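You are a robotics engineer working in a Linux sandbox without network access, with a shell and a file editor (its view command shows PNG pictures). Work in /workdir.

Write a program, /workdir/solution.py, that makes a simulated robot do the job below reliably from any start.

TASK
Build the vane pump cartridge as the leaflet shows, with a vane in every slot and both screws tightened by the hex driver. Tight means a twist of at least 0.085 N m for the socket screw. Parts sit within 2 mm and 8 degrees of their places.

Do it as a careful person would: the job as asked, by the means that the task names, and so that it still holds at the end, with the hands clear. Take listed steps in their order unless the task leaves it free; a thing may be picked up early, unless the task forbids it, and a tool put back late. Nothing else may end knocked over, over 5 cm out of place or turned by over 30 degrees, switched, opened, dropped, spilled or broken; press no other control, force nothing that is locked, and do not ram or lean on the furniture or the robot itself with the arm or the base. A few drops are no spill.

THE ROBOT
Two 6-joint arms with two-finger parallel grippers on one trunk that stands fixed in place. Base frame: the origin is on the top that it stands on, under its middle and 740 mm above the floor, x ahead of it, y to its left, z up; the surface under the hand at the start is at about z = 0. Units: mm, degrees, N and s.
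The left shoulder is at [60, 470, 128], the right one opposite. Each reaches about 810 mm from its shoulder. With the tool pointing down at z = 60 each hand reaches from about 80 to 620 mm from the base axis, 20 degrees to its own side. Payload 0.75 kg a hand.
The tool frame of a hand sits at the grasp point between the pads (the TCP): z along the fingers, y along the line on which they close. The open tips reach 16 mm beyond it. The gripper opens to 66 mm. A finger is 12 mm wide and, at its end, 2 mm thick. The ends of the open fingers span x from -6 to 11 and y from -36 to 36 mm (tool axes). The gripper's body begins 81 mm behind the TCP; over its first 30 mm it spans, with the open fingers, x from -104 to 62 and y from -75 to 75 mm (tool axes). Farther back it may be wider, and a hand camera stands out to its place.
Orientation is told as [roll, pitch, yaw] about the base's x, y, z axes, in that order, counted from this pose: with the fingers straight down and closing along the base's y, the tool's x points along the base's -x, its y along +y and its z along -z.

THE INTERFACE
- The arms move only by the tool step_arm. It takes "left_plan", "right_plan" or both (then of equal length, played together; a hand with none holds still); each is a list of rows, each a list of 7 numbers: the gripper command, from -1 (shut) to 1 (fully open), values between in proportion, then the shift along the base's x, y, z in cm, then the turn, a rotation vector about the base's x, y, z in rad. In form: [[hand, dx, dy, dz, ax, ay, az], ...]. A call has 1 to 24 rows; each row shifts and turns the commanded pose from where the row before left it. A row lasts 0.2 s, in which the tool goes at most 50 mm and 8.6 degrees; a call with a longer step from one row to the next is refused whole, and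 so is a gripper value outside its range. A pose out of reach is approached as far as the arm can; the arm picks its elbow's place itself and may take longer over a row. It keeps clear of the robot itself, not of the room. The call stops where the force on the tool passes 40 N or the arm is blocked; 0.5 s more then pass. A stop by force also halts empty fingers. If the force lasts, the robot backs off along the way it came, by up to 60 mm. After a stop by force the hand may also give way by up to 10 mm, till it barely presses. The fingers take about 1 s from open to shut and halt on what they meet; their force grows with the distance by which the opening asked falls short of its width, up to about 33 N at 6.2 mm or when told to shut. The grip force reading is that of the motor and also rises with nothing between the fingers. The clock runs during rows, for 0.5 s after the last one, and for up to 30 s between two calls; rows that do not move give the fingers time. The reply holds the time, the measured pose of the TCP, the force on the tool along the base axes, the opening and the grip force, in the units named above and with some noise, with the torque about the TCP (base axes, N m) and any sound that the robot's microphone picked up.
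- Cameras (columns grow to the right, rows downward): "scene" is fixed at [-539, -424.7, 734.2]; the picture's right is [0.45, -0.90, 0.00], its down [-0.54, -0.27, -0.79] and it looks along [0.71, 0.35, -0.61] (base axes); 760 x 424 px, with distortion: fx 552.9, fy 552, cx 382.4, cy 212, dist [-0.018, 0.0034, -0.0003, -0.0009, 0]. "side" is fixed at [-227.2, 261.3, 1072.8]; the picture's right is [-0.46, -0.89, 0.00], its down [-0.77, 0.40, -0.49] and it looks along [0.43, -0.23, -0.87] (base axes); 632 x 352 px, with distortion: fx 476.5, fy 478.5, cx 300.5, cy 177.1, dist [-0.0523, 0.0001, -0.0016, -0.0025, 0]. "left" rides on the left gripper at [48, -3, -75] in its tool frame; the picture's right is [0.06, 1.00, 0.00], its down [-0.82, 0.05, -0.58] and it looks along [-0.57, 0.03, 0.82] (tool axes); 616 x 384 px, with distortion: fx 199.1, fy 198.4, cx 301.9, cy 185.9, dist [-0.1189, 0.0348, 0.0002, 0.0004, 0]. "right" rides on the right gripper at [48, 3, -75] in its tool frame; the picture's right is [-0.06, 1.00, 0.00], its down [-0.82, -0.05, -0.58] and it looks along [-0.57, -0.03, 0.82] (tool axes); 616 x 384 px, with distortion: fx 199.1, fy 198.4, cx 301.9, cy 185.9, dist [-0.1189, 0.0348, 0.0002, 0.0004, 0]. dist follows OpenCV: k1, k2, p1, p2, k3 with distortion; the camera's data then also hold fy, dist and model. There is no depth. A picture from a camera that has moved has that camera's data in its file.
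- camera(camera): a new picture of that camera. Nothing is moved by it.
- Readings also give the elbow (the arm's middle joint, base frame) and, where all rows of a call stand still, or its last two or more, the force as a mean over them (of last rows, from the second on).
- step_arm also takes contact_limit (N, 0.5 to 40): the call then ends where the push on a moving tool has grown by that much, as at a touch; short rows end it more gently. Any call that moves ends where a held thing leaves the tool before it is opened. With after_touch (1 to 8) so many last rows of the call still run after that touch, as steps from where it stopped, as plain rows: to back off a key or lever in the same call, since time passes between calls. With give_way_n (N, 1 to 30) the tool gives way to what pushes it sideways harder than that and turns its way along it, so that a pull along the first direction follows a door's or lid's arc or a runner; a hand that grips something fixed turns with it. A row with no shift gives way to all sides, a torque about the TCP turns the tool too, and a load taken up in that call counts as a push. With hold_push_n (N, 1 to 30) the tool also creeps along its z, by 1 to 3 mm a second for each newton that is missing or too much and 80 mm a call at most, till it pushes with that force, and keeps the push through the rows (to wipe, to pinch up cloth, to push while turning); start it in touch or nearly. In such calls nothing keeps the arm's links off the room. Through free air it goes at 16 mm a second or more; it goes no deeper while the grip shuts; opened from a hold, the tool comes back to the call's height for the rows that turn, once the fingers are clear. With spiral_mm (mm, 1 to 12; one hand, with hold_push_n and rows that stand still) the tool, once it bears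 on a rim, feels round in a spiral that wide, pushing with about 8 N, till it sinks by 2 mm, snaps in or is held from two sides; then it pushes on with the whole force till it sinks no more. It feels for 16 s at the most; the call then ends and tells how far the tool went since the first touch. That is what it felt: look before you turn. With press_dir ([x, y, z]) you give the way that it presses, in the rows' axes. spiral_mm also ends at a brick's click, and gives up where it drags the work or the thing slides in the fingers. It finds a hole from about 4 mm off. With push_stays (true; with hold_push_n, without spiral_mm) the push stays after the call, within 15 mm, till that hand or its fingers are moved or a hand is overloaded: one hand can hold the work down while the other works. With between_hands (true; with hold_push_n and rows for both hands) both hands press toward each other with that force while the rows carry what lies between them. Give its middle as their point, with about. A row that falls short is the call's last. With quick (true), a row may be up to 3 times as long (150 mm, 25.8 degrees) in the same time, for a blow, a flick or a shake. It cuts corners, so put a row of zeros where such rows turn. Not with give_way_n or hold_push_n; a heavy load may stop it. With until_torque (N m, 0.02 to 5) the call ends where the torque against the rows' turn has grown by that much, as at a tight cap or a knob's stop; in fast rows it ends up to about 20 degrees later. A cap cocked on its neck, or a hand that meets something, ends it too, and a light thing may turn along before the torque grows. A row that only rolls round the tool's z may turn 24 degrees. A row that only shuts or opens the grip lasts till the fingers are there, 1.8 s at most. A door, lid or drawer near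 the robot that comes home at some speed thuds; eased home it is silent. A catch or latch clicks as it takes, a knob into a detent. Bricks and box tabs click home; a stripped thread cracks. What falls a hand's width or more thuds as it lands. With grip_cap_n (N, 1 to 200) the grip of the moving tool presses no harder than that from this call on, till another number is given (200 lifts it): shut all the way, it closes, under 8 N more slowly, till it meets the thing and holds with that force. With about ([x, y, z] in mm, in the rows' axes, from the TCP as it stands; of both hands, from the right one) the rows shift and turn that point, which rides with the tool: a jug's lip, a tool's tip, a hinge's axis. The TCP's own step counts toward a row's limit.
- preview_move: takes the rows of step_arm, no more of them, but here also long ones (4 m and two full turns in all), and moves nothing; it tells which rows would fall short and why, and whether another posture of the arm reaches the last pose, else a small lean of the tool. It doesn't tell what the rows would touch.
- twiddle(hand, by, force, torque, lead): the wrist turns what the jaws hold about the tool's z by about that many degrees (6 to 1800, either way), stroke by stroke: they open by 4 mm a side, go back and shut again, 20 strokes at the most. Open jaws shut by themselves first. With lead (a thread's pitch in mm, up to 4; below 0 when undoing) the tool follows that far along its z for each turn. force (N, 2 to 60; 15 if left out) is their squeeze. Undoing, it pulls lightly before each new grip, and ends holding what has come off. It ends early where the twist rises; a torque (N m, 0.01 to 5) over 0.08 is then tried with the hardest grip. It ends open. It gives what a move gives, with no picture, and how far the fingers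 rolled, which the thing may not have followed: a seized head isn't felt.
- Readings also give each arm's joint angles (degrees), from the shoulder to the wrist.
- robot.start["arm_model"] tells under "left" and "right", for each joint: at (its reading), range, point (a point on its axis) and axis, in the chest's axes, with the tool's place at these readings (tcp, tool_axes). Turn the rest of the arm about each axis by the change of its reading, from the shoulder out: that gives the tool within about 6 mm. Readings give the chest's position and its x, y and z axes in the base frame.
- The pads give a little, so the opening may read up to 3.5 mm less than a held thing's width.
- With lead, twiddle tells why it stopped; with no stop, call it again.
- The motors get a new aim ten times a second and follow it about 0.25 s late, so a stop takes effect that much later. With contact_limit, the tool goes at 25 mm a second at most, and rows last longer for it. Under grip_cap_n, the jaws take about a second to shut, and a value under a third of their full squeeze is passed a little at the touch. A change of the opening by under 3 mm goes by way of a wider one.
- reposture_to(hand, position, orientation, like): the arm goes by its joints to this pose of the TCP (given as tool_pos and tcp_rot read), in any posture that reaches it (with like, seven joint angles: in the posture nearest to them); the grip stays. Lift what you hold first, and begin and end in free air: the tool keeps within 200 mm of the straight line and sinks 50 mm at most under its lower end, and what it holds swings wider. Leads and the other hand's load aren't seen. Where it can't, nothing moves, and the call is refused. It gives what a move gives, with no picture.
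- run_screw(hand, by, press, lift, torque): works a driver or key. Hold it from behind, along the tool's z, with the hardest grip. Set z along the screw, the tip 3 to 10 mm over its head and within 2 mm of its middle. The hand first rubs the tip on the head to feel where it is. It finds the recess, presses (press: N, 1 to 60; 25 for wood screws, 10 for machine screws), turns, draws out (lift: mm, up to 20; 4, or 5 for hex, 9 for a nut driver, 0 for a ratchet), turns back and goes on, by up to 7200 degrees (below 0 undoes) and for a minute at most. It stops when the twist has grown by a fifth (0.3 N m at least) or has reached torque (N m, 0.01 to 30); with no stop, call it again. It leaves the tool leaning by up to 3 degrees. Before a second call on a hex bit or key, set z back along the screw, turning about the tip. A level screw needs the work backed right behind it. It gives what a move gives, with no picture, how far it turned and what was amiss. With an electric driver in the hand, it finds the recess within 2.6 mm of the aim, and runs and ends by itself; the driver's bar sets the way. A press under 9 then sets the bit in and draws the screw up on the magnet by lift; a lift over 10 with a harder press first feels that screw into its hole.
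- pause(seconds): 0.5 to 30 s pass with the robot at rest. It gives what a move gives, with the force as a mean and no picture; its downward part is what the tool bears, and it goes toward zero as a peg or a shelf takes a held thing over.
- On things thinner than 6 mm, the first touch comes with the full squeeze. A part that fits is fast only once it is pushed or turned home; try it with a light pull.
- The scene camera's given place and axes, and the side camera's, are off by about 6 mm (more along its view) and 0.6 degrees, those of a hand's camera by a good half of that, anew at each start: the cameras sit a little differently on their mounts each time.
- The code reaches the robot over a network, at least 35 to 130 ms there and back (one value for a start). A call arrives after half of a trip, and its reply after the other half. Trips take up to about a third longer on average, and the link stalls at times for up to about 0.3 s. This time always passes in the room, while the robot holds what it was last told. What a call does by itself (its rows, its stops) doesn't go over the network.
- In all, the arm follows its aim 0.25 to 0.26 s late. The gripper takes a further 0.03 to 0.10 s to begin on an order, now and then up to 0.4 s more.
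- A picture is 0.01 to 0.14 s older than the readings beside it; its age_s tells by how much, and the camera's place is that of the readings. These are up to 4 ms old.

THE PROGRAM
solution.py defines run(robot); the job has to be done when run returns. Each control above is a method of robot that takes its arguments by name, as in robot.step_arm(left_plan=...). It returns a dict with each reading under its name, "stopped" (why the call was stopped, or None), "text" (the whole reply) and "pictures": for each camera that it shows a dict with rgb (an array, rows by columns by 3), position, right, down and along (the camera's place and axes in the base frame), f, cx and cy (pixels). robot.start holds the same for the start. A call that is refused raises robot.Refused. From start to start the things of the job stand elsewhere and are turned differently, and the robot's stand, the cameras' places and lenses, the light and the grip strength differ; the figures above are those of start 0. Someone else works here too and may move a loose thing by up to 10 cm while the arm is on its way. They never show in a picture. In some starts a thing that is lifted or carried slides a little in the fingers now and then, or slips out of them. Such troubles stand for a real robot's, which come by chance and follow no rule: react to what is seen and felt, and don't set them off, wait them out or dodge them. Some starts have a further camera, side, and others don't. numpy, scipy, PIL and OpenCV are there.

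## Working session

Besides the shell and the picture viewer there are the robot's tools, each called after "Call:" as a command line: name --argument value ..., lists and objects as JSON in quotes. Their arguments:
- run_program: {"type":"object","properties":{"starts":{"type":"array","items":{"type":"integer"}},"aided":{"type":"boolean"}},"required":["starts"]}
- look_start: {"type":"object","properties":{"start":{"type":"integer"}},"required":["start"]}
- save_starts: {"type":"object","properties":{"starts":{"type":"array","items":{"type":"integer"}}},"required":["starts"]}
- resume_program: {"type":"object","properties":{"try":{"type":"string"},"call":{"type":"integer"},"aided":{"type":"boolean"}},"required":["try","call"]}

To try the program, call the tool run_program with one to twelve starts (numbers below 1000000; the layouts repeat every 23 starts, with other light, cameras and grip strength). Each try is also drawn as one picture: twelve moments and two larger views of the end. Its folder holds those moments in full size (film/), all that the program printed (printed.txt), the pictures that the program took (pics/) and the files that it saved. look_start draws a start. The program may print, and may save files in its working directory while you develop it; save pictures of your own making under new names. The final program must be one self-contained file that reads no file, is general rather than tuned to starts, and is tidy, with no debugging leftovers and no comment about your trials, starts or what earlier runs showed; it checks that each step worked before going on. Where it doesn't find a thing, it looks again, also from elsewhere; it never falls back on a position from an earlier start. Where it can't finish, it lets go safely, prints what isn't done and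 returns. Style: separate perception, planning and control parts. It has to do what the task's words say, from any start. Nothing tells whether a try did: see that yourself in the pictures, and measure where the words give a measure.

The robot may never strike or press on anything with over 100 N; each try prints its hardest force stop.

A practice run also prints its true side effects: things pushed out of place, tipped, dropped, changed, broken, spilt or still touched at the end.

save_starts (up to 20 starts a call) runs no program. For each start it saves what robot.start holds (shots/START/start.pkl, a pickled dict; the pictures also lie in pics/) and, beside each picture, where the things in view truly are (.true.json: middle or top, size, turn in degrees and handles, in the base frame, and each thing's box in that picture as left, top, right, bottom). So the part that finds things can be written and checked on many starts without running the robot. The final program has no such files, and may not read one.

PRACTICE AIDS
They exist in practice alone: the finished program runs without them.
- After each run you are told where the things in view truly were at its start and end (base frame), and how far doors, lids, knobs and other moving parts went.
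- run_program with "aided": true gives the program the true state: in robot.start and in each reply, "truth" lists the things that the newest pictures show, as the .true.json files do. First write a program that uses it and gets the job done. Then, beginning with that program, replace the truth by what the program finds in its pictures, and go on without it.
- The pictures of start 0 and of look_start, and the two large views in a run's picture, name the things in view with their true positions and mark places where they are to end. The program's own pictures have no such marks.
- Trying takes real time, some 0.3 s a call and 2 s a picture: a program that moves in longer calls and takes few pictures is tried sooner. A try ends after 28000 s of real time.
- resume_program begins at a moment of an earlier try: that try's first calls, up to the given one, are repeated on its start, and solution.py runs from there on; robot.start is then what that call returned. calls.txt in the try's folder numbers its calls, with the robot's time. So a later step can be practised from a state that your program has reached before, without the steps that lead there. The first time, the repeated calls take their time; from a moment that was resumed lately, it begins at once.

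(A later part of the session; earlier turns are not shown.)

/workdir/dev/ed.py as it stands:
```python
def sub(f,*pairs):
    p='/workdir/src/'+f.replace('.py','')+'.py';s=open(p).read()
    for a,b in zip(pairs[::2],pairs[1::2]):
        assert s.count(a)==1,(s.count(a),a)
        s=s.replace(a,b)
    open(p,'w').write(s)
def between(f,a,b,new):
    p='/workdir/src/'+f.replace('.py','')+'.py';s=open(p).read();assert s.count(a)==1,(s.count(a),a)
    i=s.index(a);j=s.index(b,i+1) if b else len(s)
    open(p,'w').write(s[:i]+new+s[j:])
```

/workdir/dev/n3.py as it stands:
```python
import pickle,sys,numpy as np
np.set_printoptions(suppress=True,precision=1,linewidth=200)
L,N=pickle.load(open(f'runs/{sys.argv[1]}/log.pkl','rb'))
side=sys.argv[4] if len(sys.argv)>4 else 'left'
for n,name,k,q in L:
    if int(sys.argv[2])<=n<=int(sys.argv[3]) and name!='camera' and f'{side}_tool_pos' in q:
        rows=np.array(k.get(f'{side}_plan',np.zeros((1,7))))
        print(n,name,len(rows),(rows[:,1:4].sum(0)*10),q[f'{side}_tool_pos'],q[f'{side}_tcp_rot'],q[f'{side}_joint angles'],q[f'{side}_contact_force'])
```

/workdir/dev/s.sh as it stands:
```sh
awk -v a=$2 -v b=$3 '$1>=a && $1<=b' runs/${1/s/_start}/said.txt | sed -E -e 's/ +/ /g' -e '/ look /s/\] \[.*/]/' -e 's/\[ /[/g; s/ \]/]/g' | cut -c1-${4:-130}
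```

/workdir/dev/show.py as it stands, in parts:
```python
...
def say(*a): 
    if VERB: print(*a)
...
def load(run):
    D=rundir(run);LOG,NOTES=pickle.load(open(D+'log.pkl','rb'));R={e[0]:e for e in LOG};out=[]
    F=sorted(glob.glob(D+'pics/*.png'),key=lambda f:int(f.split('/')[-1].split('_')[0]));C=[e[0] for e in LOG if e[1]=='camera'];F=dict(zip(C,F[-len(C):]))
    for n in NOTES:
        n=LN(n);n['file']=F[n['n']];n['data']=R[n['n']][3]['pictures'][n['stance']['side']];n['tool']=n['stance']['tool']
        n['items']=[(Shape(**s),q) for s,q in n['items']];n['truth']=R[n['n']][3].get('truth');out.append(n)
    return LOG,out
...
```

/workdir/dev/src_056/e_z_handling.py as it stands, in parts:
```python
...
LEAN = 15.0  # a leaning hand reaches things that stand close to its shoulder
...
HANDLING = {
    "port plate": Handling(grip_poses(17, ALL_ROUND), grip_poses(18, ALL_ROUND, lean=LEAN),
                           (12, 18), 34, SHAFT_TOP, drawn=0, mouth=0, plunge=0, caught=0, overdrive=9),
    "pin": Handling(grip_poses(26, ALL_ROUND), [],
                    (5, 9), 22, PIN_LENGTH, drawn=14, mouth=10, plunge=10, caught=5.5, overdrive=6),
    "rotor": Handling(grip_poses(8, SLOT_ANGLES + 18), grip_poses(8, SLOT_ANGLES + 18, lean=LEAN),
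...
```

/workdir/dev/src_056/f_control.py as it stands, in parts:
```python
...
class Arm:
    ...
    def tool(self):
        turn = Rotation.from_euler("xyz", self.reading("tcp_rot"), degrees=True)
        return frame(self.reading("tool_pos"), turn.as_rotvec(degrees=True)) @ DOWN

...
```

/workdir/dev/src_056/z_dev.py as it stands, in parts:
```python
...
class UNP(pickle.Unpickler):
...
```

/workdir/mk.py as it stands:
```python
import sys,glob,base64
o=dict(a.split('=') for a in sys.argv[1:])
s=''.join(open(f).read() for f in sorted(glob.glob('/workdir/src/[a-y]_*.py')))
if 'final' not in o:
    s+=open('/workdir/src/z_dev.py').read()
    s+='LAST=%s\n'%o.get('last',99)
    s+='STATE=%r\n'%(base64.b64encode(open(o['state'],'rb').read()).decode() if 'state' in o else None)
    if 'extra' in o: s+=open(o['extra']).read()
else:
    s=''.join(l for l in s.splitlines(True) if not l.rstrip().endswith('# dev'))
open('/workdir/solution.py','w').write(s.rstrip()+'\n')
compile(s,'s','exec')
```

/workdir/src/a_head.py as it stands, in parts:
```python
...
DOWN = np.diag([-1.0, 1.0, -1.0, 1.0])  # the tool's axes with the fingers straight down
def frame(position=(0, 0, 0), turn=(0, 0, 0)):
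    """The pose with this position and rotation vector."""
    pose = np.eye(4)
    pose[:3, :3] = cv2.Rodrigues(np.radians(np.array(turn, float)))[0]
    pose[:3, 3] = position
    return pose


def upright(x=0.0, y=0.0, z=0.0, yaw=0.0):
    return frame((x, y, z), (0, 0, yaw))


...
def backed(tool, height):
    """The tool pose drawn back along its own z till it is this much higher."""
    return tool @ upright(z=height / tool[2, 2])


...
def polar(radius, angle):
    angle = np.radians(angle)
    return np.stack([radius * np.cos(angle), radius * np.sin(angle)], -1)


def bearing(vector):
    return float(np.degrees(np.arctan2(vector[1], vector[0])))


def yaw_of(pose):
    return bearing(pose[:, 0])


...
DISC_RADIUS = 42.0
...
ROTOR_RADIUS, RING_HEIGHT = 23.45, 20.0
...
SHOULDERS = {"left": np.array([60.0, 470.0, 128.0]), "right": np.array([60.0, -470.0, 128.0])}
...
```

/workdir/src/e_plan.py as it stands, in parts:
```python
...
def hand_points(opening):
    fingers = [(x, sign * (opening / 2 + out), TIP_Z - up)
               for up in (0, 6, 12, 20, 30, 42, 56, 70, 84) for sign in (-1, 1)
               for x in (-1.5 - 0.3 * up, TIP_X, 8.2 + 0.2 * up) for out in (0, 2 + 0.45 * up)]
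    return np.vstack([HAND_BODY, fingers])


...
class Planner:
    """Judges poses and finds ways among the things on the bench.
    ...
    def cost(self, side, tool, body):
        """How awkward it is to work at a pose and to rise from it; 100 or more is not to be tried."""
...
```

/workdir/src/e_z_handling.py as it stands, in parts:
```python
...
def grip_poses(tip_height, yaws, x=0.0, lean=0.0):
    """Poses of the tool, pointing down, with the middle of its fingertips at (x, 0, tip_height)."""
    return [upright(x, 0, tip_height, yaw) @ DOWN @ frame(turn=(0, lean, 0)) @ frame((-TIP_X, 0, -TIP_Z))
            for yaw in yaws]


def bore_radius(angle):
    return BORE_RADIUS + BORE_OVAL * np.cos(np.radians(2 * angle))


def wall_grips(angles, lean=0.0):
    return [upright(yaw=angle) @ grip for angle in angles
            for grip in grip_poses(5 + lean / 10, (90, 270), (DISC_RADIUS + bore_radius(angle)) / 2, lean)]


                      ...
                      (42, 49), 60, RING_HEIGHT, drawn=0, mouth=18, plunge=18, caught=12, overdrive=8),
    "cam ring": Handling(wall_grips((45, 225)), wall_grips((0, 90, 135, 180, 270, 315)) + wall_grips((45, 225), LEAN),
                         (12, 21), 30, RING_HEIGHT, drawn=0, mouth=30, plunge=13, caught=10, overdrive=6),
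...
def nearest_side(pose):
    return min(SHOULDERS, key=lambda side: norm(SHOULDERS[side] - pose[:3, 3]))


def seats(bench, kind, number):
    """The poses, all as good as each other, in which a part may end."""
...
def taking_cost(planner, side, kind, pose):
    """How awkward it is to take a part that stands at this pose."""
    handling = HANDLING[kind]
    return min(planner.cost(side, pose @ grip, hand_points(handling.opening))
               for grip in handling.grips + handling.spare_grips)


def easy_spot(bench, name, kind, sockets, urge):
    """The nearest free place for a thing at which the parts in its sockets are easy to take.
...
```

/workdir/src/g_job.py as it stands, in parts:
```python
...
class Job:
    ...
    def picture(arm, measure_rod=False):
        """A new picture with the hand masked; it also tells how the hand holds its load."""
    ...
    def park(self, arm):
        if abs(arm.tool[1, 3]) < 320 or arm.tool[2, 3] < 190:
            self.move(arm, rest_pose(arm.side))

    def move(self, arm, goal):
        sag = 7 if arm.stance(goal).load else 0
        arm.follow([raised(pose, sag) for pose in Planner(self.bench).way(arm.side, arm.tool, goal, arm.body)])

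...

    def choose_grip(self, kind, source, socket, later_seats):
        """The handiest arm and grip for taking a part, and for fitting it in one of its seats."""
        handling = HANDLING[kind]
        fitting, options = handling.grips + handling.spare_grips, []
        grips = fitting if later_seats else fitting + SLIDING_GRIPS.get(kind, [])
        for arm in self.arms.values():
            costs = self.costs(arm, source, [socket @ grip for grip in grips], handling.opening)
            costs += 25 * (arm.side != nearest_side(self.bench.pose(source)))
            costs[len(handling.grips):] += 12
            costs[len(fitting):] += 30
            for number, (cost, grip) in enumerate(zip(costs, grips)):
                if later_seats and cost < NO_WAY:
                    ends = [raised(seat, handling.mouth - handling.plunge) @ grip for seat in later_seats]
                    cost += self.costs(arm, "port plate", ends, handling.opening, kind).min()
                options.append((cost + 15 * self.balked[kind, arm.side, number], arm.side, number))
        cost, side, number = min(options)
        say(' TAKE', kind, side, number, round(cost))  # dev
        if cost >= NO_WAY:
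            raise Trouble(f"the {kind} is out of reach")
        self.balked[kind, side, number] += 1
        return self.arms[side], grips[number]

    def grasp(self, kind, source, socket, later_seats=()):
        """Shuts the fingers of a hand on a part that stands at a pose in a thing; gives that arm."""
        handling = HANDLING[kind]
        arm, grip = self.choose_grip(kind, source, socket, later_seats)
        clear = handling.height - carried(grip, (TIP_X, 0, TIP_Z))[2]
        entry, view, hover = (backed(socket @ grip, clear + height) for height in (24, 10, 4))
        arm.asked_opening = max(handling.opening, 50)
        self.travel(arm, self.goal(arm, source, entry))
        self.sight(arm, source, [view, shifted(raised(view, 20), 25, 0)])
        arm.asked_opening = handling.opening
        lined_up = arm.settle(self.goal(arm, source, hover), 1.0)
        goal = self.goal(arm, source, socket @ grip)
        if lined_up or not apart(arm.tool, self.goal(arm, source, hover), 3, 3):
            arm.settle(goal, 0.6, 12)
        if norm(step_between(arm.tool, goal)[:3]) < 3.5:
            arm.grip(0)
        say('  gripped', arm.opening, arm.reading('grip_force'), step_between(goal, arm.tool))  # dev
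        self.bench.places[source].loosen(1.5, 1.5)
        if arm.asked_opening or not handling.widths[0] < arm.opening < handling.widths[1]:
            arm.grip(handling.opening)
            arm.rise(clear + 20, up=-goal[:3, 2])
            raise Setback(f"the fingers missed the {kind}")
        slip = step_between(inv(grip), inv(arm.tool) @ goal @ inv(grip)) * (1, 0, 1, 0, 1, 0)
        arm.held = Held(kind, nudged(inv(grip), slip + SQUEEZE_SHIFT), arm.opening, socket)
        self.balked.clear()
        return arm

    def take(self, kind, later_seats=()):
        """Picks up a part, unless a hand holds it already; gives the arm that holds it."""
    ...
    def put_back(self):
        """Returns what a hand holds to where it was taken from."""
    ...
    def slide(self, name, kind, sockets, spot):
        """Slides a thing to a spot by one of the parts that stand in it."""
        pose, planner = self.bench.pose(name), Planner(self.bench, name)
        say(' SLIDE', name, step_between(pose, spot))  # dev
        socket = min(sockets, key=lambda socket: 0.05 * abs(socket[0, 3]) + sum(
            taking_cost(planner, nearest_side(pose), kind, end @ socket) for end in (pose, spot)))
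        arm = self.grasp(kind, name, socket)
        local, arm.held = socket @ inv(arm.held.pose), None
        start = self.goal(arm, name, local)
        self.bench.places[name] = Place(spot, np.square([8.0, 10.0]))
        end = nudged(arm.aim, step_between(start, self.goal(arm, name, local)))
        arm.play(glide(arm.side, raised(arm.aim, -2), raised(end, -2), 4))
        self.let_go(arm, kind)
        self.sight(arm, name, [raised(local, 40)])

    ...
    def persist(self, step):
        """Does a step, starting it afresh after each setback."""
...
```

```bash
cd /workdir && ls runs | tail -4 && tail -18 solution.py | cut -c1-140 && grep -n "^LAST" solution.py && diff <(cat dev/src_056/*.py) <(cat src/*.py) | head -150
```

```text
057_start125
058_start125
059_start125
060_start125
LAST=7
STATE='eJzUvXkgVV/3P24OEZlCxoo0S4qi9pFEaTA2KTOZZylJxjKljNEgkoQiUxG1j3meopB5yuySMRW/m3tvvZ+e9yk976fv5/ndP7q3vdfZZ+21X6+11h7O4UIVYv+UbOHjR3nQU
def shove(job, kind, r, b):
    pose=job.bench.pose(kind); side=nearest_side(pose); S=SHOULDERS[side]; xy=S[:2]+polar(r,b*np.sign(S[1])); P=Planner(job.bench,kind); bod
    g=min(SLIDING_GRIPS[kind],key=lambda g:P.cost(side,pose@g,body))
    spot=min((upright(*xy,0,y) for y in range(0,360,5)),key=lambda s:P.cost(side,s@g,body))
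    say('SHOVE',kind,P.cost(side,spot@g,body),P.cost(side,pose@g,body))
    job.choose_grip=lambda *a:(job.arms[side],g)
    try: job.set_down(job.take(kind),spot)
    except Setback as e: say('shove setback',e)
    del job.choose_grip
    job.park(job.arms[side])
    job.missing.append(kind)
def BEFORE(job):
    shove(job,'cam ring',138,-95)
    shove(job,'top plate',136,-55)
def EXTRA(job):
    job.persist(partial(job.fit_part,'top plate',0))
2365:LAST=7
90a91,95
> def backed(tool, height):
>     """The tool pose drawn back along its own z till it is this much higher."""
>     return tool @ upright(z=height / tool[2, 2])
> 
> 
165c170,171
< BODIES = {  # convex pieces that hold each part
---
> BODIES = {  # convex pieces that hold each thing
>     "vane block": [box_points(*[(-size / 2, size / 2) for size in TRAY_SIZE[:2]], (0, TRAY_SIZE[2]), 12)],
1253a1260
>             room -= NO_WAY * (min(joint_room(side, pose) for pose in corners) < 3)
1266c1273
< LEAN = 15.0  # a leaning hand reaches things that stand close to its shoulder
---
> LEAN, STEEP_LEAN = 15.0, 35.0  # a leaning hand reaches things that stand close to its shoulder
1317a1325,1330
> SLIDING_GRIPS = {  # these lean too far for fitting a disc, but serve to slide it out of a tight place
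>     "port plate": grip_poses(20, ALL_ROUND, lean=STEEP_LEAN),
>     "rotor": grip_poses(8, SLOT_ANGLES + 18, lean=STEEP_LEAN),
>     "cam ring": wall_grips(range(0, 360, 45), STEEP_LEAN),
>     "top plate": grip_poses(16, ALL_ROUND, lean=STEEP_LEAN),
> }
1420c1433,1434
<     return min(planner.cost(side, pose @ grip, hand_points(handling.opening)) for grip in handling.grips)
---
>     return min(planner.cost(side, pose @ grip, hand_points(handling.opening))
>                for grip in handling.grips + handling.spare_grips)
1423,1424c1437,1438
< def tray_spot(bench, urge):
<     """The nearest free place for the vane block at which all of its vanes are easy to take.
---
> def easy_spot(bench, name, kind, sockets, urge):
>     """The nearest free place for a thing at which the parts in its sockets are easy to take.
1428,1430c1442,1443
<     pose, planner = bench.pose("vane block"), Planner(bench, "vane block")
<     side, (length, width, height) = nearest_side(pose), TRAY_SIZE
<     outline = box_points((-length / 2, length / 2), (-width / 2, width / 2), (0, height), 12)
---
>     pose, planner = bench.pose(name), Planner(bench, name)
>     side, outline = nearest_side(pose), BODIES[name][0]
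1439c1452
<         worst = max(taking_cost(planner, side, "vane", spot @ socket) for socket in bench.stock["vane"])
---
>         worst = max(taking_cost(planner, side, kind, spot @ socket) for socket in sockets)
1854c1867,1868
<         grips, options = handling.grips + handling.spare_grips, []
---
>         fitting, options = handling.grips + handling.spare_grips, []
>         grips = fitting if later_seats else fitting + SLIDING_GRIPS.get(kind, [])
1858a1873
>             costs[len(fitting):] += 30
1876c1891
<         view = raised(socket @ grip, clear + 10)
---
>         entry, view, hover = (backed(socket @ grip, clear + height) for height in (24, 10, 4))
1878c1893
<         self.travel(arm, self.goal(arm, source, raised(view, 14)))
---
>         self.travel(arm, self.goal(arm, source, entry))
1881c1896
<         lined_up = arm.settle(self.goal(arm, source, raised(view, -6)), 1.0)
---
>         lined_up = arm.settle(self.goal(arm, source, hover), 1.0)
1883c1898
<         if lined_up or not apart(arm.tool, self.goal(arm, source, raised(view, -6)), 3, 3):
---
>         if lined_up or not apart(arm.tool, self.goal(arm, source, hover), 3, 3):
1891c1906
<             arm.rise(clear + 20)
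---
>             arm.rise(clear + 20, up=-goal[:3, 2])
1894,1895c1909
<         arm.held = Held(kind, nudged(inv(grip), slip + SQUEEZE_SHIFT), arm.opening,
<                         self.bench.homes[kind] if kind == source else socket)
---
>         arm.held = Held(kind, nudged(inv(grip), slip + SQUEEZE_SHIFT), arm.opening, socket)
1903a1918
>             self.ease(kind, kind, [np.eye(4)], bearable=30)
1904a1920
>             arm.held.origin = self.bench.homes[kind] if self.bench.has_fallen(kind) else self.bench.pose(kind)
2038a2055,2063
>     def ease(self, name, kind, sockets, bearable):
>         """Slides a thing on the bench to an easier spot if its next part is too awkward to take."""
>         pose, urge = self.bench.pose(name), 15 * max(0, sum(self.balked.values()) - 1)
>         cost = taking_cost(Planner(self.bench, name), nearest_side(pose), kind, pose @ sockets[0])
>         if cost + urge > bearable and offset(pose, flattened(pose)) < 5:
>             spot = flattened(easy_spot(self.bench, name, kind, sockets, urge))
>             if apart(spot, pose, 1, 1):
>                 self.slide(name, kind, sockets, spot)
> 
2059d2083
<         urge = 15 * max(0, sum(self.balked.values()) - 1)
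2062,2065c2086,2087
<         elif taking_cost(planner, side, "vane", pose @ stock[0]) + urge > 14:
<             spot = tray_spot(self.bench, urge)
<             if apart(spot, pose, 1, 1):
<                 self.slide("vane block", "vane", stock, spot)
---
>         else:
>             self.ease("vane block", "vane", stock, bearable=14)
```

Call:
resume_program --try "056_start119" --call 178 --aided true

```text
start 119: the program ran to its end; ended at 595 s after 169 calls; force stops 3, the hardest at 50 N; side effects: none; picture: runs/061_start119/film.png
truly, at the start (base frame, mm): port plate middle [116.0, 28.0, 16.0], turned -19.0 degrees; cam ring middle [270.0, 189.0, 10.0], turned -176.0 degrees; slotted rotor middle [120.0, 275.0, 10.0], turned -79.0 degrees; top plate middle [-5.0, 235.0, 12.0], turned -87.0 degrees; vane middle [5.0, -159.0, 14.0], turned 23.0 degrees; vane middle [18.0, -191.0, 14.0], turned 23.0 degrees; vane middle [31.0, -222.0, 14.0], turned 23.0 degrees; vane middle [44.0, -253.0, 14.0], turned 23.0 degrees; vane middle [57.0, -285.0, 14.0], turned 23.0 degrees; vane middle [43.0, -143.0, 14.0], turned 23.0 degrees; vane middle [56.0, -175.0, 14.0], turned 23.0 degrees; vane middle [70.0, -206.0, 14.0], turned 23.0 degrees; vane middle [83.0, -237.0, 14.0], turned 23.0 degrees; vane middle [96.0, -269.0, 14.0], turned 23.0 degrees; locating pin middle [187.0, -86.0, 24.0], turned -83.0 degrees; locating pin middle [192.0, -123.0, 24.0], turned -83.0 degrees
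truly, at the end (base frame, mm): port plate middle [144.0, 21.0, 16.0], turned 50.0 degrees; cam ring middle [144.0, 21.0, 24.0], turned -130.0 degrees; slotted rotor middle [144.0, 21.0, 24.0], turned -94.0 degrees; top plate middle [121.0, 383.0, 12.0], turned 141.0 degrees; vane middle [5.0, -159.0, 14.0], turned 23.0 degrees; vane middle [18.0, -191.0, 14.0], turned 23.0 degrees; vane middle [31.0, -222.0, 14.0], turned 23.0 degrees; vane middle [44.0, -253.0, 14.0], turned 23.0 degrees; vane middle [57.0, -285.0, 14.0], turned 23.0 degrees; vane middle [43.0, -143.0, 14.0], turned 23.0 degrees; vane middle [56.0, -175.0, 14.0], turned 23.0 degrees; vane middle [70.0, -206.0, 14.0], turned 23.0 degrees; vane middle [83.0, -237.0, 14.0], turned 23.0 degrees; vane middle [96.0, -269.0, 14.0], turned 23.0 degrees; locating pin middle [141.0, 55.0, 24.0], turned -50.0 degrees; locating pin middle [147.0, -13.0, 24.0], turned 110.0 degrees
done 284 470.3
FAILED 7 fit vane 1 of 10 347 Trouble('the top plate is nowhere to be seen')
real 227 cpu 39
```

```bash
cd /workdir && bash dev/s.sh 061s119 0 650 170 | grep -v -E " settled|held|spin"
```

```text
 178 SHOVE cam ring 0.4265674674397979 0.09231346277658067
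 181 look cam ring 216 242 [-1.46 -1.74 0.91 0.18 0.1 1.44]
 183 look cam ring 216 246 [0.4 0.02 -0.02 0.2 -0.1 0.15]
 188 !! {'stopped': 'stopped in row 5 (left hand): the force on the tool passed its limit at 40 N (the readings are from after the stop); the commanded pose is now the me
 189 UNSETTLED 1 [-0.64 6.91 -9.27 1.45 0.95 0.2]
 189 gripped 29.9 0.1 [0.01 -6.73 25.39 -0.99 -1.56 -0.46]
 191 shove setback the fingers missed the cam ring
 192 SHOVE top plate 0.15746632234630464 0.11234074090540709
 195 look top plate 179 230 [1.62 -2.64 0.41 -0.26 -0.05 -0.05]
 197 look top plate 180 241 [0.22 0.3 0.3 0.13 0.26 0.03]
 201 gripped 35.6 33.0 [-0.48 0.55 1.57 -0.09 0.09 0.27]
 210 !! {'stopped': 'stopped in row 3 (left hand): the force on the tool passed its limit at 50 N (the readings are from after the stop); the commanded pose is now the me
 210 lowered 45 30.9 32.0 [-0.6, 0.7, 4.0]
 212 !! {'stopped': 'stopped in row 5 (left hand): the force on the tool passed its limit at 40 N (the readings are from after the stop); the commanded pose is now the me
 215 look top plate 76 279 [-9.69 22.93 2.28 -0.63 -0.39 6.02]
 215 shove setback top plate
 216 == step 6 fit cam ring 1 of 1 t 361.4
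 218 find cam ring 0.66 (208, 271, array([263.5, 187.6, -4.1]), array([0.03, -0.03]), 6)
 220 find top plate 0.45 (132, 250, array([110.37, 379.12, 13.21]), array([-0.01, 0.01]), -20)
 222 find top plate 0.38 (103, 227, array([411.35, 268.85, 1.2]), array([0.02, 0.]), 58)
 239 find top plate 0.53 (151, 237, array([412.34, 265.94, -5.78]), array([-0.09, 0.04]), 75)
 239 TAKE cam ring left 1 3
 244 look cam ring 172 236 [0.2 1.95 1.39 -0.28 0.18 -1.35]
 246 look cam ring 174 250 [0.21 0.08 -0.1 -0.34 0.13 -0.15]
 252 gripped 16.8 32.9 [0.53 -0.08 -1.07 -0.2 0.02 0.69]
 253 INSERT cam ring 3
 257 look port plate 178 216 [-1.19 0.9 -0.35 0.57 0.22 0.29]
 260 look port plate 167 202 [-0.19 0.09 -0.11 0.25 -0.28 -0.22]
 262 look port plate 112 141 [0.01 -0.21 0.31 0.02 -0.3 -0.18]
 278 lowered 16.2 15.7 17.9 [-0.2, -2.6, 2.5]
 284 look port plate 255 322 [0.01 0.47 -0.17 -0.06 0.09 0.02]
 284 == end t 470.3
 284 TAKE top plate left 0 4
 287 look top plate 28 260 [-7.79 0.27 -1.79 0.2 0.83 0.65]
 289 look top plate 22 275 [0.38 0.49 0.34 -0.11 -0.11 -0.1]
 289 LOST top plate
 292 find top plate 0.43 (75, 127, array([107.07, 0.25, 4.33]), array([0.03, -0.04]), 79)
 294 find top plate 0.46 (135, 250, array([109.94, 378.92, 12.33]), array([0.01, -0.01]), -25)
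 294 SLIDE top plate [25. -43.3 0. 0. 0. 0.]
 294 TAKE top plate left 35 60
 297 look top plate 50 251 [-4.16 3.84 1.13 0.49 0.3 1.23]
 299 look top plate 43 261 [-5. 4.56 -0.12 0.32 0.13 0.59]
 299 LOST top plate
 302 find top plate 0.45 (134, 250, array([109.87, 379.02, 13.14]), array([-0. , 0.01]), -20)
 302 SLIDE top plate [25. -43.3 0. 0. 0. 0.]
 302 TAKE top plate left 35 81
 305 look top plate 62 252 [-2.61 2.54 0.31 -0.42 0.12 -0.88]
 307 look top plate 66 265 [-2.68 8.23 3.87 1.51 0.6 0.24]
 307 LOST top plate
 310 find top plate 0.44 (132, 251, array([109.8 , 378.78, 12.82]), array([-0. , 0.01]), -20)
 312 find top plate 0.38 (53, 92, array([112.75, 397.12, 4.58]), array([-0.01, -0.04]), 52)
 329 find top plate 0.43 (128, 250, array([109.57, 378.8 , 12.93]), array([0. , 0.02]), -20)
 347 find top plate 0.42 (94, 176, array([128.92, -13.17, 0.25]), array([-0.04, -0.08]), 12)
 347 Traceback (most recent call last):
```

```bash
cd /workdir && python3 dev/show.py 061s119 n=183,197,215,297 raw=1 box=130,0,480,260 sc=1.2 cols=4 && cat > /tmp/e.py <<'E'
exec(open('dev/ed.py').read())
sub('e_z_handling','''    return [upright(yaw=angle) @ grip for angle in angles
            for grip in grip_poses(5 + lean / 10, (90, 270), (DISC_RADIUS + bore_radius(angle)) / 2, lean)]
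''','''    """Grips across the cam ring's wall; leaning fingers go less deep into its bore."""
    return [upright(yaw=angle) @ backed(grip, lean / 7 - 15) for angle in angles
            for grip in grip_poses(RING_HEIGHT, (90, 270), (DISC_RADIUS + bore_radius(angle)) / 2, lean)]
''')
E
python3 /tmp/e.py; cat > dev/x62.py <<'E'
def shove(job, kind, r, b):
    pose=job.bench.pose(kind); side=nearest_side(pose); S=SHOULDERS[side]; xy=S[:2]+polar(r,b*np.sign(S[1])); P=Planner(job.bench,kind); body=hand_points(HANDLING[kind].opening)
    spot=upright(*xy,0,yaw_of(pose))
    g=min(SLIDING_GRIPS[kind],key=lambda g:P.cost(side,pose@g,body)+3*P.cost(side,spot@g,body))
    say('SHOVE',kind,P.cost(side,spot@g,body),P.cost(side,pose@g,body))
    job.choose_grip=lambda *a:(job.arms[side],g)
    try: job.slide(kind,kind,[np.eye(4)],spot)
    except Setback as e: say('shove setback',e)
    del job.choose_grip
    job.park(job.arms[side])
    job.missing.append(kind)
def BEFORE(job):
    shove(job,'cam ring',140,-58)
    shove(job,'top plate',136,-103)
def EXTRA(job):
    job.persist(partial(job.fit_part,'top plate',0))
E
python3 mk.py last=7 state=runs/056_start119/state06.bin extra=dev/x62.py && echo built
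```

```text
built
```

View /workdir/v/a.png

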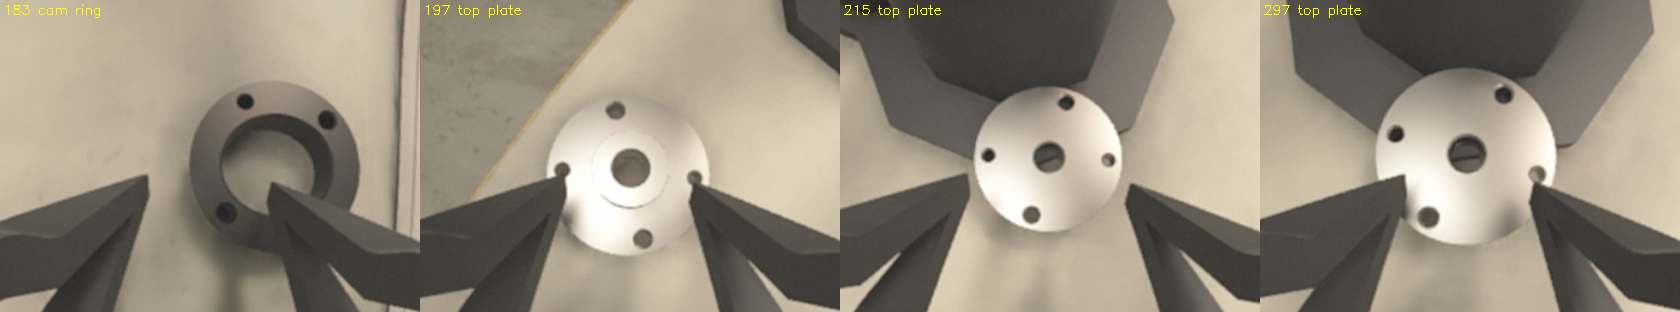

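```bash
cd /workdir && cat > /tmp/e.py <<'E'
exec(open('dev/ed.py').read())
sub('g_job','''    def choose_grip(self, kind, source, socket, later_seats):''','''    def choose_grip(self, kind, source, socket, later_seats, sliding):''',
'''        grips = fitting if later_seats else fitting + SLIDING_GRIPS.get(kind, [])
''','''        grips = fitting + (SLIDING_GRIPS.get(kind, []) if sliding else [])
''',
'''    def grasp(self, kind, source, socket, later_seats=()):''','''    def grasp(self, kind, source, socket, later_seats=(), sliding=False):''',
'''self.choose_grip(kind, source, socket, later_seats)''','''self.choose_grip(kind, source, socket, later_seats, sliding)''',
'''        arm = self.grasp(kind, name, socket)
''','''        arm = self.grasp(kind, name, socket, sliding=True)
''')
E
python3 /tmp/e.py && python3 mk.py last=7 state=runs/056_start119/state06.bin extra=dev/x62.py && echo built
```

```text
built
```

Call:
resume_program --try "056_start119" --call 178 --aided true

```text
start 119: the program ran to its end; ended at 525 s after 131 calls; force stops 0; side effects: none; picture: runs/062_start119/film.png
truly, at the start (base frame, mm): port plate middle [116.0, 28.0, 16.0], turned -19.0 degrees; cam ring middle [270.0, 189.0, 10.0], turned -176.0 degrees; slotted rotor middle [120.0, 275.0, 10.0], turned -79.0 degrees; top plate middle [-5.0, 235.0, 12.0], turned -87.0 degrees; vane middle [5.0, -159.0, 14.0], turned 23.0 degrees; vane middle [18.0, -191.0, 14.0], turned 23.0 degrees; vane middle [31.0, -222.0, 14.0], turned 23.0 degrees; vane middle [44.0, -253.0, 14.0], turned 23.0 degrees; vane middle [57.0, -285.0, 14.0], turned 23.0 degrees; vane middle [43.0, -143.0, 14.0], turned 23.0 degrees; vane middle [56.0, -175.0, 14.0], turned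 23.0 degrees; vane middle [70.0, -206.0, 14.0], turned 23.0 degrees; vane middle [83.0, -237.0, 14.0], turned 23.0 degrees; vane middle [96.0, -269.0, 14.0], turned 23.0 degrees; locating pin middle [187.0, -86.0, 24.0], turned -83.0 degrees; locating pin middle [192.0, -123.0, 24.0], turned -83.0 degrees
truly, at the end (base frame, mm): port plate middle [144.0, 21.0, 16.0], turned 50.0 degrees; cam ring middle [144.0, 21.0, 24.0], turned -130.0 degrees; slotted rotor middle [144.0, 21.0, 24.0], turned -95.0 degrees; top plate middle [144.0, 22.0, 46.0], turned -131.0 degrees; vane middle [5.0, -159.0, 14.0], turned 23.0 degrees; vane middle [18.0, -191.0, 14.0], turned 23.0 degrees; vane middle [31.0, -222.0, 14.0], turned 23.0 degrees; vane middle [44.0, -253.0, 14.0], turned 23.0 degrees; vane middle [57.0, -285.0, 14.0], turned 23.0 degrees; vane middle [43.0, -143.0, 14.0], turned 23.0 degrees; vane middle [56.0, -175.0, 14.0], turned 23.0 degrees; vane middle [70.0, -206.0, 14.0], turned 23.0 degrees; vane middle [83.0, -237.0, 14.0], turned 23.0 degrees; vane middle [96.0, -269.0, 14.0], turned 23.0 degrees; locating pin middle [141.0, 55.0, 24.0], turned -50.0 degrees; locating pin middle [147.0, -12.0, 24.0], turned 111.0 degrees
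done 264 455.3
real 173 cpu 24
```

```bash
cd /workdir && bash dev/s.sh 062s119 0 650 170 | grep -v -E " settled|held|spin"
```

```text
 178 SHOVE cam ring 13.683813018124534 0.09303144043817792
 178 SLIDE cam ring [-145.32 161.32 0. 0. 0. 0.]
 181 look cam ring 208 246 [-1.19 -1.53 0.98 0.25 -0.05 1.43]
 183 look cam ring 211 248 [-0.03 -0.21 -0.03 0.11 -0.04 0.12]
 190 gripped 17.7 33.7 [0.65 0.52 1.11 0. -0.29 -0.1]
 197 !! {'left hand out of reach, approached as far as the arm can': "row 3 (row 3: the arm would meet the robot's body; short by 4.0 mm and 0.0 degrees)"}
 198 UNSETTLED 0 [-3.28 -0.8 -6.58 -0.3 0.82 -0.81]
 199 look cam ring 168 245 [4.57 0.73 2.8 -0.21 -0.18 0.9]
 201 SHOVE top plate 3.3260732404890425 0.11177568889478705
 201 SLIDE top plate [29.93 102.44 0. 0. 0. 0.]
 204 look top plate 204 237 [1.38 -1.98 -0.58 -0.25 0.02 -0.08]
 206 look top plate 177 241 [0.4 -0.34 0.21 -0.02 0.21 0.11]
 211 gripped 35.6 32.7 [0.5 -0.24 -0.64 0.03 0.33 0.18]
 217 !! {'stopped': "stopped in row 4 (left hand): the arm was blocked (arm near the robot's body); the commanded pose is now the measured one", 'left hand out of reach, 
 218 UNSETTLED 0 [3.22 -0.47 -3.77 0.42 -0.05 0.09]
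 219 look top plate 232 275 [-3.55 1.37 1.13 0.45 -0.32 -0.59]
 220 == step 6 fit cam ring 1 of 1 t 373.8
 222 find cam ring 0.63 (202, 275, array([120.73, 349.93, -1.86]), array([0. , -0.01]), 4)
 224 find top plate 0.64 (196, 259, array([8.94, 347.79, -0.02]), array([0.02, -0.02]), -86)
 224 TAKE cam ring left 18 38
 227 look cam ring 227 262 [0.94 0.54 1.61 0.48 -0.13 -0.13]
 232 gripped 17.5 33.0 [-0.29 0. 0.07 0.03 0.25 0.15]
 233 INSERT cam ring 3
 234 DROPPED ('cam ring', array([[0.99, -0.1 , 0.02, 127.71],
 237 look port plate 159 233 [-1.92 -3.81 0.09 0.06 0.13 -0.62]
 237 look top plate 142 224 [-0.61 1.16 -0.51 0.03 0.17 -0.02]
 237 find cam ring 0.67 (220, 284, array([152.84, 328.6 , -5.71]), array([0.06, -0.01]), -1)
 237 TAKE cam ring left 2 5
 240 look cam ring 193 266 [0.24 -0.61 0.96 -0.48 -0.82 -0.88]
 243 gripped 16.8 32.8 [-0.12 0.11 -0.04 0.05 0.03 0.09]
 244 INSERT cam ring 3
 247 look port plate 177 221 [-1.1 1.78 0.43 -0.08 -0.21 0.21]
 249 look port plate 162 216 [-0.2 0.02 -0.03 -0.2 -0.22 0.01]
 251 look port plate 121 162 [-0.08 0.32 0.02 0.05 0.04 -0.05]
 258 lowered 16.1 15.8 17.0 [-0.2, -0.5, 0.9]
 264 look port plate 258 321 [-0.62 0.96 -0.27 0.33 0.08 -0.42]
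 264 == end t 455.3
 264 SLIDE top plate [5.21 -29.54 0. 0. 0. 0.]
 264 TAKE top plate left 24 44
 267 look top plate 208 243 [0.75 -0.72 -0.01 0.17 0.22 0.1]
 271 gripped 35.4 32.8 [-0.11 -0.22 -1.1 -0.17 0.11 -0.06]
 277 look top plate 226 270 [-1.66 2.72 -0.01 0.03 -0.04 0.51]
 277 TAKE top plate left 12 20
 280 look top plate 216 246 [0.35 0.01 0.6 0.66 0.33 -0.16]
 286 gripped 35.4 33.3 [0.37 0.32 0.42 -0.23 0.04 0.01]
 287 INSERT top plate 2
 292 look port plate 152 177 [-0. 0.67 -0.53 0.3 -0.18 0.04]
 294 look port plate 146 168 [0.03 -0.03 0.08 -0.05 -0.02 0.17]
 303 lowered 14.4 13.5 18.6 [0.7, -11.1, 11.7]
 309 look port plate 226 279 [0.12 0.26 0.13 0.46 -0.06 -0.93]
```

```bash
cd /workdir && bash dev/s.sh 062s119 232 237 250; python3 dev/n3.py 062_start119 232 235; grep -A14 -E "TAKE cam ring (left|right) (16|17|18|19) " runs/0[2345]*/said.txt | grep -E "TAKE|gripped|DROP|held|lowered|MISSED" | cut -c1-170 | head -30; grep -h -E "TAKE cam ring" runs/0[345]*/said.txt | awk '{print $6}' | sort -n | uniq -c | tr '\n' ';'
```

```text
 232 gripped 17.5 33.0 [-0.29 0. 0.07 0.03 0.25 0.15]
 233 INSERT cam ring 3
 234 !! {'stopped': 'stopped in row 5 (left hand): the held thing left the tool; the commanded pose is now the measured one'}
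 234 DROPPED ('cam ring', array([[0.99, -0.1 , 0.02, 127.71],
 237 look port plate 159 233 [-1.92 -3.81 0.09 0.06 0.13 -0.62]
 237 look top plate 142 224 [-0.61 1.16 -0.51 0.03 0.17 -0.02]
 237 find cam ring 0.67 (220, 284, array([152.84, 328.6 , -5.71]), array([0.06, -0.01]), -1)
 237 TAKE cam ring left 2 5
232 step_arm 1 [0. 0. 0.] [110.5, 328.9, 21.0] [-0.1, 16.8, -38.8] [61.7, -11.4, 0.0, 149.0, 7.7, 58.2, 17.8] [3.2, -2.2, 5.5]
233 step_arm 4 [ 2.8 -5.3 25. ] [109.9, 328.3, 37.5] [-0.2, 17.3, -39.2] [61.7, -14.2, 0.0, 147.3, 7.5, 63.1, 18.1] [-0.3, -3.1, -22.0]
234 step_arm 24 [  37.1 -307.8  216.7] [112.1, 326.3, 113.8] [-0.3, 16.5, -39.2] [61.6, -24.7, 0.0, 138.4, 6.6, 81.7, 20.6] [2.4, -1.3, 5.8]
235 step_arm 14 [ 2.9 18.  61.9] [115.0, 344.1, 174.4] [-0.6, 7.7, -90.4] [69.5, -37.5, 0.0, 133.2, -2.2, 91.8, -20.8] [3.0, -6.0, 5.0]
runs/031_start38/said.txt: 148  TAKE cam ring left 16 19
runs/031_start38/said.txt- 158   gripped 17.0 32.9 [ 0.96  0.1  -0.52  0.19  0.23  0.69]
runs/031_start38/said.txt- 163   held cam ring 129 150 [-5.05 -0.46 -0.78 -1.6  -0.07  5.54]
runs/031_start38/said.txt- 165   held cam ring 132 150 [-0.04  0.03 -0.02 -0.15 -0.14  0.23]
runs/035_start61/said.txt: 130  TAKE cam ring left 18 21
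runs/035_start61/said.txt- 138   gripped 17.0 33.0 [ 0.54 -0.02 -0.18  0.15 -0.04  0.59]
runs/035_start61/said.txt- 143   held cam ring 125 149 [-4.98 -0.42 -1.03 -1.99  0.07  6.01]
runs/035_start61/said.txt- 145   held cam ring 130 150 [ 0.01 -0.02  0.01 -0.8   0.25  2.37]
runs/042_start84/said.txt: 154  TAKE cam ring left 18 19
runs/042_start84/said.txt- 162   gripped 17.1 29.8 [ 0.9   0.66 -1.26 -0.2  -0.12  0.54]
runs/042_start84/said.txt- 167   held cam ring 117 149 [-4.63 -0.39 -0.72 -1.02  0.54  6.2 ]
runs/042_start84/said.txt- 170   held cam ring 121 149 [-0.05  0.04  0.03 -0.23 -0.15  0.44]
runs/042_start91/said.txt: 157  TAKE cam ring right 18 15
runs/042_start91/said.txt- 165  TAKE cam ring right 1 3
runs/042_start91/said.txt- 171   gripped 17.2 24.6 [-0.56 -0.49  0.48  0.01 -0.1   0.19]
runs/044_start107/said.txt: 144  TAKE cam ring left 16 19
runs/044_start107/said.txt- 153   gripped 17.0 29.7 [ 0.54  0.1  -0.39  0.13 -0.03  0.56]
runs/044_start107/said.txt- 158   held cam ring 122 148 [-4.97  0.1  -0.94 -2.12 -0.23  5.21]
runs/044_start107/said.txt- 160   held cam ring 126 146 [-0.05  0.06 -0.07 -0.04 -0.19  0.09]
      9 0;     53 1;     30 2;     30 3;      4 5;      2 16;      3 18;
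```

```bash
cd /workdir && sed -i 's|backed(grip, lean / 7 - 15)|backed(grip, lean / 10 - 15)|' src/e_z_handling.py && cat > dev/x63.py <<'E'
def BEFORE(job):
    H=HANDLING['cam ring']; H.grips[:]=H.spare_grips[-4:]; H.spare_grips[:]=[]
    for k in range(4):
        def once():
            arm=job.take('cam ring',seats(job.bench,'cam ring',0))
            job.move(arm,upright(170,200,130,bearing(arm.tool[:,1])-90)@DOWN@frame(turn=(0,15,0)))
            job.picture(arm)
            job.put_back()
        job.persist(once)
E
python3 mk.py last=7 state=runs/056_start119/state06.bin extra=dev/x63.py && echo built
```

```text
built
```

Call:
resume_program --try "056_start119" --call 178 --aided true

```text
start 119: the program ran to its end; ended at 532 s after 156 calls; force stops 0; side effects: none; picture: runs/063_start119/film.png
truly, at the start (base frame, mm): port plate middle [116.0, 28.0, 16.0], turned -19.0 degrees; cam ring middle [270.0, 189.0, 10.0], turned -176.0 degrees; slotted rotor middle [120.0, 275.0, 10.0], turned -79.0 degrees; top plate middle [-5.0, 235.0, 12.0], turned -87.0 degrees; vane middle [5.0, -159.0, 14.0], turned 23.0 degrees; vane middle [18.0, -191.0, 14.0], turned 23.0 degrees; vane middle [31.0, -222.0, 14.0], turned 23.0 degrees; vane middle [44.0, -253.0, 14.0], turned 23.0 degrees; vane middle [57.0, -285.0, 14.0], turned 23.0 degrees; vane middle [43.0, -143.0, 14.0], turned 23.0 degrees; vane middle [56.0, -175.0, 14.0], turned 23.0 degrees; vane middle [70.0, -206.0, 14.0], turned 23.0 degrees; vane middle [83.0, -237.0, 14.0], turned 23.0 degrees; vane middle [96.0, -269.0, 14.0], turned 23.0 degrees; locating pin middle [187.0, -86.0, 24.0], turned -83.0 degrees; locating pin middle [192.0, -123.0, 24.0],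 turned -83.0 degrees
truly, at the end (base frame, mm): port plate middle [144.0, 21.0, 16.0], turned 50.0 degrees; cam ring middle [144.0, 21.0, 24.0], turned 50.0 degrees; slotted rotor middle [144.0, 22.0, 24.0], turned -95.0 degrees; top plate middle [-5.0, 235.0, 12.0], turned -87.0 degrees; vane middle [5.0, -159.0, 14.0], turned 23.0 degrees; vane middle [18.0, -191.0, 14.0], turned 23.0 degrees; vane middle [31.0, -222.0, 14.0], turned 23.0 degrees; vane middle [44.0, -253.0, 14.0], turned 23.0 degrees; vane middle [57.0, -285.0, 14.0], turned 23.0 degrees; vane middle [43.0, -143.0, 14.0], turned 23.0 degrees; vane middle [56.0, -175.0, 14.0], turned 23.0 degrees; vane middle [70.0, -206.0, 14.0], turned 23.0 degrees; vane middle [83.0, -237.0, 14.0], turned 23.0 degrees; vane middle [96.0, -269.0, 14.0], turned 23.0 degrees; locating pin middle [141.0, 55.0, 24.0], turned -51.0 degrees; locating pin middle [147.0, -13.0, 24.0], turned 111.0 degrees
done 334 531.7
real 182 cpu 15
```

```bash
cd /workdir && bash dev/s.sh 063s119 0 650 170 | grep -v -E " settled|look|spin"
```

```text
 178 TAKE cam ring left 3 5
 196 gripped 17.5 33.4 [0.13 0.79 0.45 -0.02 -0.09 0.54]
 199 held cam ring 165 184 [3.14 0.83 0.77 0.03 0.1 4.22]
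 205 lowered 45 19.8 27.5 [-4.8, 6.1, 21.0]
 210 TAKE cam ring left 3 5
 219 gripped 17.5 32.7 [-0.38 0.68 -0.04 0.11 0.15 0.41]
 222 held cam ring 163 182 [2.88 0.84 0.34 0.06 0.4 3.84]
 229 lowered 45 18.9 26.5 [-2.8, 3.7, 19.2]
 233 TAKE cam ring left 3 5
 242 gripped 17.7 33.1 [0.59 0.69 -1.36 -0.16 0.19 0.65]
 244 !! {'stopped': 'stopped in row 8 (left hand): the held thing left the tool; the commanded pose is now the measured one'}
 244 DROPPED ('cam ring', array([[0.99, -0.11, 0.03, 270.76],
 247 find cam ring 0.66 (236, 312, array([248.11, 160.25, -3.44]), array([0.02, 0.01]), -2)
 247 TAKE cam ring left 3 5
 257 gripped 17.5 32.9 [0.63 0.66 0.79 -0.04 0.03 0.61]
 260 held cam ring 165 185 [3.72 0.9 -0.16 -0.21 0.85 5.14]
 267 lowered 45 21.0 29.0 [-4.7, 5.1, 25.3]
 272 TAKE cam ring left 3 5
 283 gripped 17.7 33.3 [0.49 1.29 -0.27 0.06 0.14 0.19]
 286 held cam ring 159 180 [3.25 0.93 0.57 -0.53 1.91 3.7]
 293 lowered 45 23.0 30.8 [-3.2, 3.7, 24.5]
 298 == step 6 fit cam ring 1 of 1 t 479.0
 298 TAKE cam ring left 3 5
 311 gripped 17.9 33.3 [0.96 0.46 -1.77 0.04 -0.16 0.45]
 312 INSERT cam ring 5
 316 held cam ring 148 176 [3.07 1.15 -0.31 -0.78 0.81 3.94]
 318 held cam ring 148 176 [0.04 0.01 0.07 0.11 0.29 -0.09]
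 320 held cam ring 151 176 [-0.04 -0.01 -0.09 -0.18 -0.27 0.17]
 328 lowered 17.6 16.9 17.5 [1.6, -1.7, 3.6]
 329 held cam ring 141 175 [0.03 -0.02 -0.04 -0.61 0.26 -0.08]
 334 == end t 531.7
```

```bash
cd /workdir && cat > /tmp/e.py <<'E'
exec(open('dev/ed.py').read())
sub('e_z_handling','''wall_grips((0, 90, 135, 180, 270, 315)) + wall_grips((45, 225), LEAN),''','''wall_grips((0, 90, 135, 180, 270, 315)),''',
'''    "cam ring": wall_grips(range(0, 360, 45), STEEP_LEAN),''','''    "cam ring": wall_grips(range(0, 360, 45), LEAN) + wall_grips(range(0, 360, 45), STEEP_LEAN),''',
'lean / 10 - 15','lean / 7 - 15',
'''# these lean too far for fitting a disc, but serve''','''# these lean too far for lifting a disc, but serve''')
E
python3 /tmp/e.py && cat > dev/n4.py <<'E'
import sys,glob
src=''.join(open(f).read() for f in sorted(glob.glob('/workdir/src/[a-z]_*.py')))
exec(src)
class R: n=0
REC=R()
for d in sorted(glob.glob('/workdir/runs/04[2345]_start*')):
    out=[]
    for st,kind in ((2,'port plate'),(5,'rotor'),(6,'cam ring'),(17,'top plate')):
        job,_,n=UNP(io.BytesIO(zlib.decompress(open(d+'/state%02d.bin'%st,'rb').read()))).load()
        for o in job.bench.belief.sightings + list(job.bench.places.values()) + [q.place for q in job.bench.belief.sightings]: o.doubt = o.doubt[[0, -1]]
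        pose=job.bench.pose(kind); c=taking_cost(Planner(job.bench,kind),nearest_side(pose),kind,pose)
        if c>10:
            t=time.time(); s=easy_spot(job.bench,kind,kind,[np.eye(4)],0) if c>30 else pose
            out.append((kind,n,int(c),(s-pose)[:2,3].round(),round(time.time()-t,1)))
    if out: print(d[14:],out)
E
python3 dev/n4.py
```

```text
042_start84 [('cam ring', 154, 18, array([0., 0.]), 0.0)]Traceback (most recent call last):
  File "/workdir/dev/n4.py", line 9, in <module>
    job,_,n=UNP(io.BytesIO(zlib.decompress(open(d+'/state%02d.bin'%st,'rb').read()))).load()
                                           ~~~~^^^^^^^^^^^^^^^^^^^^^^^^^^^^
FileNotFoundError: [Errno 2] No such file or directory: '/workdir/runs/042_start85/state05.bin'
```

```bash
cd /workdir && sed -i 's/04\[2345\]/04[345]/' dev/n4.py && python3 dev/n4.py
```

```text
043_start102 [('rotor', 108, 12, array([0., 0.]), 0.0)]
044_start107 [('cam ring', 144, 17, array([0., 0.]), 0.0)]
044_start112 [('rotor', 109, 152, array([ 23., -19.]), 1.2)]
044_start113 [('cam ring', 142, 119, array([ 31., -26.]), 2.8)]
045_start118 [('top plate', 450, 10, array([0., 0.]), 0.0)]
045_start125 [('rotor', 128, 13, array([0., 0.]), 0.0)]
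```

```bash
cd /workdir && python3 dev/lint.py && python3 mk.py && tail -2 solution.py
```

```text
unused globals []
2269 lines
LAST=99
STATE=None
```

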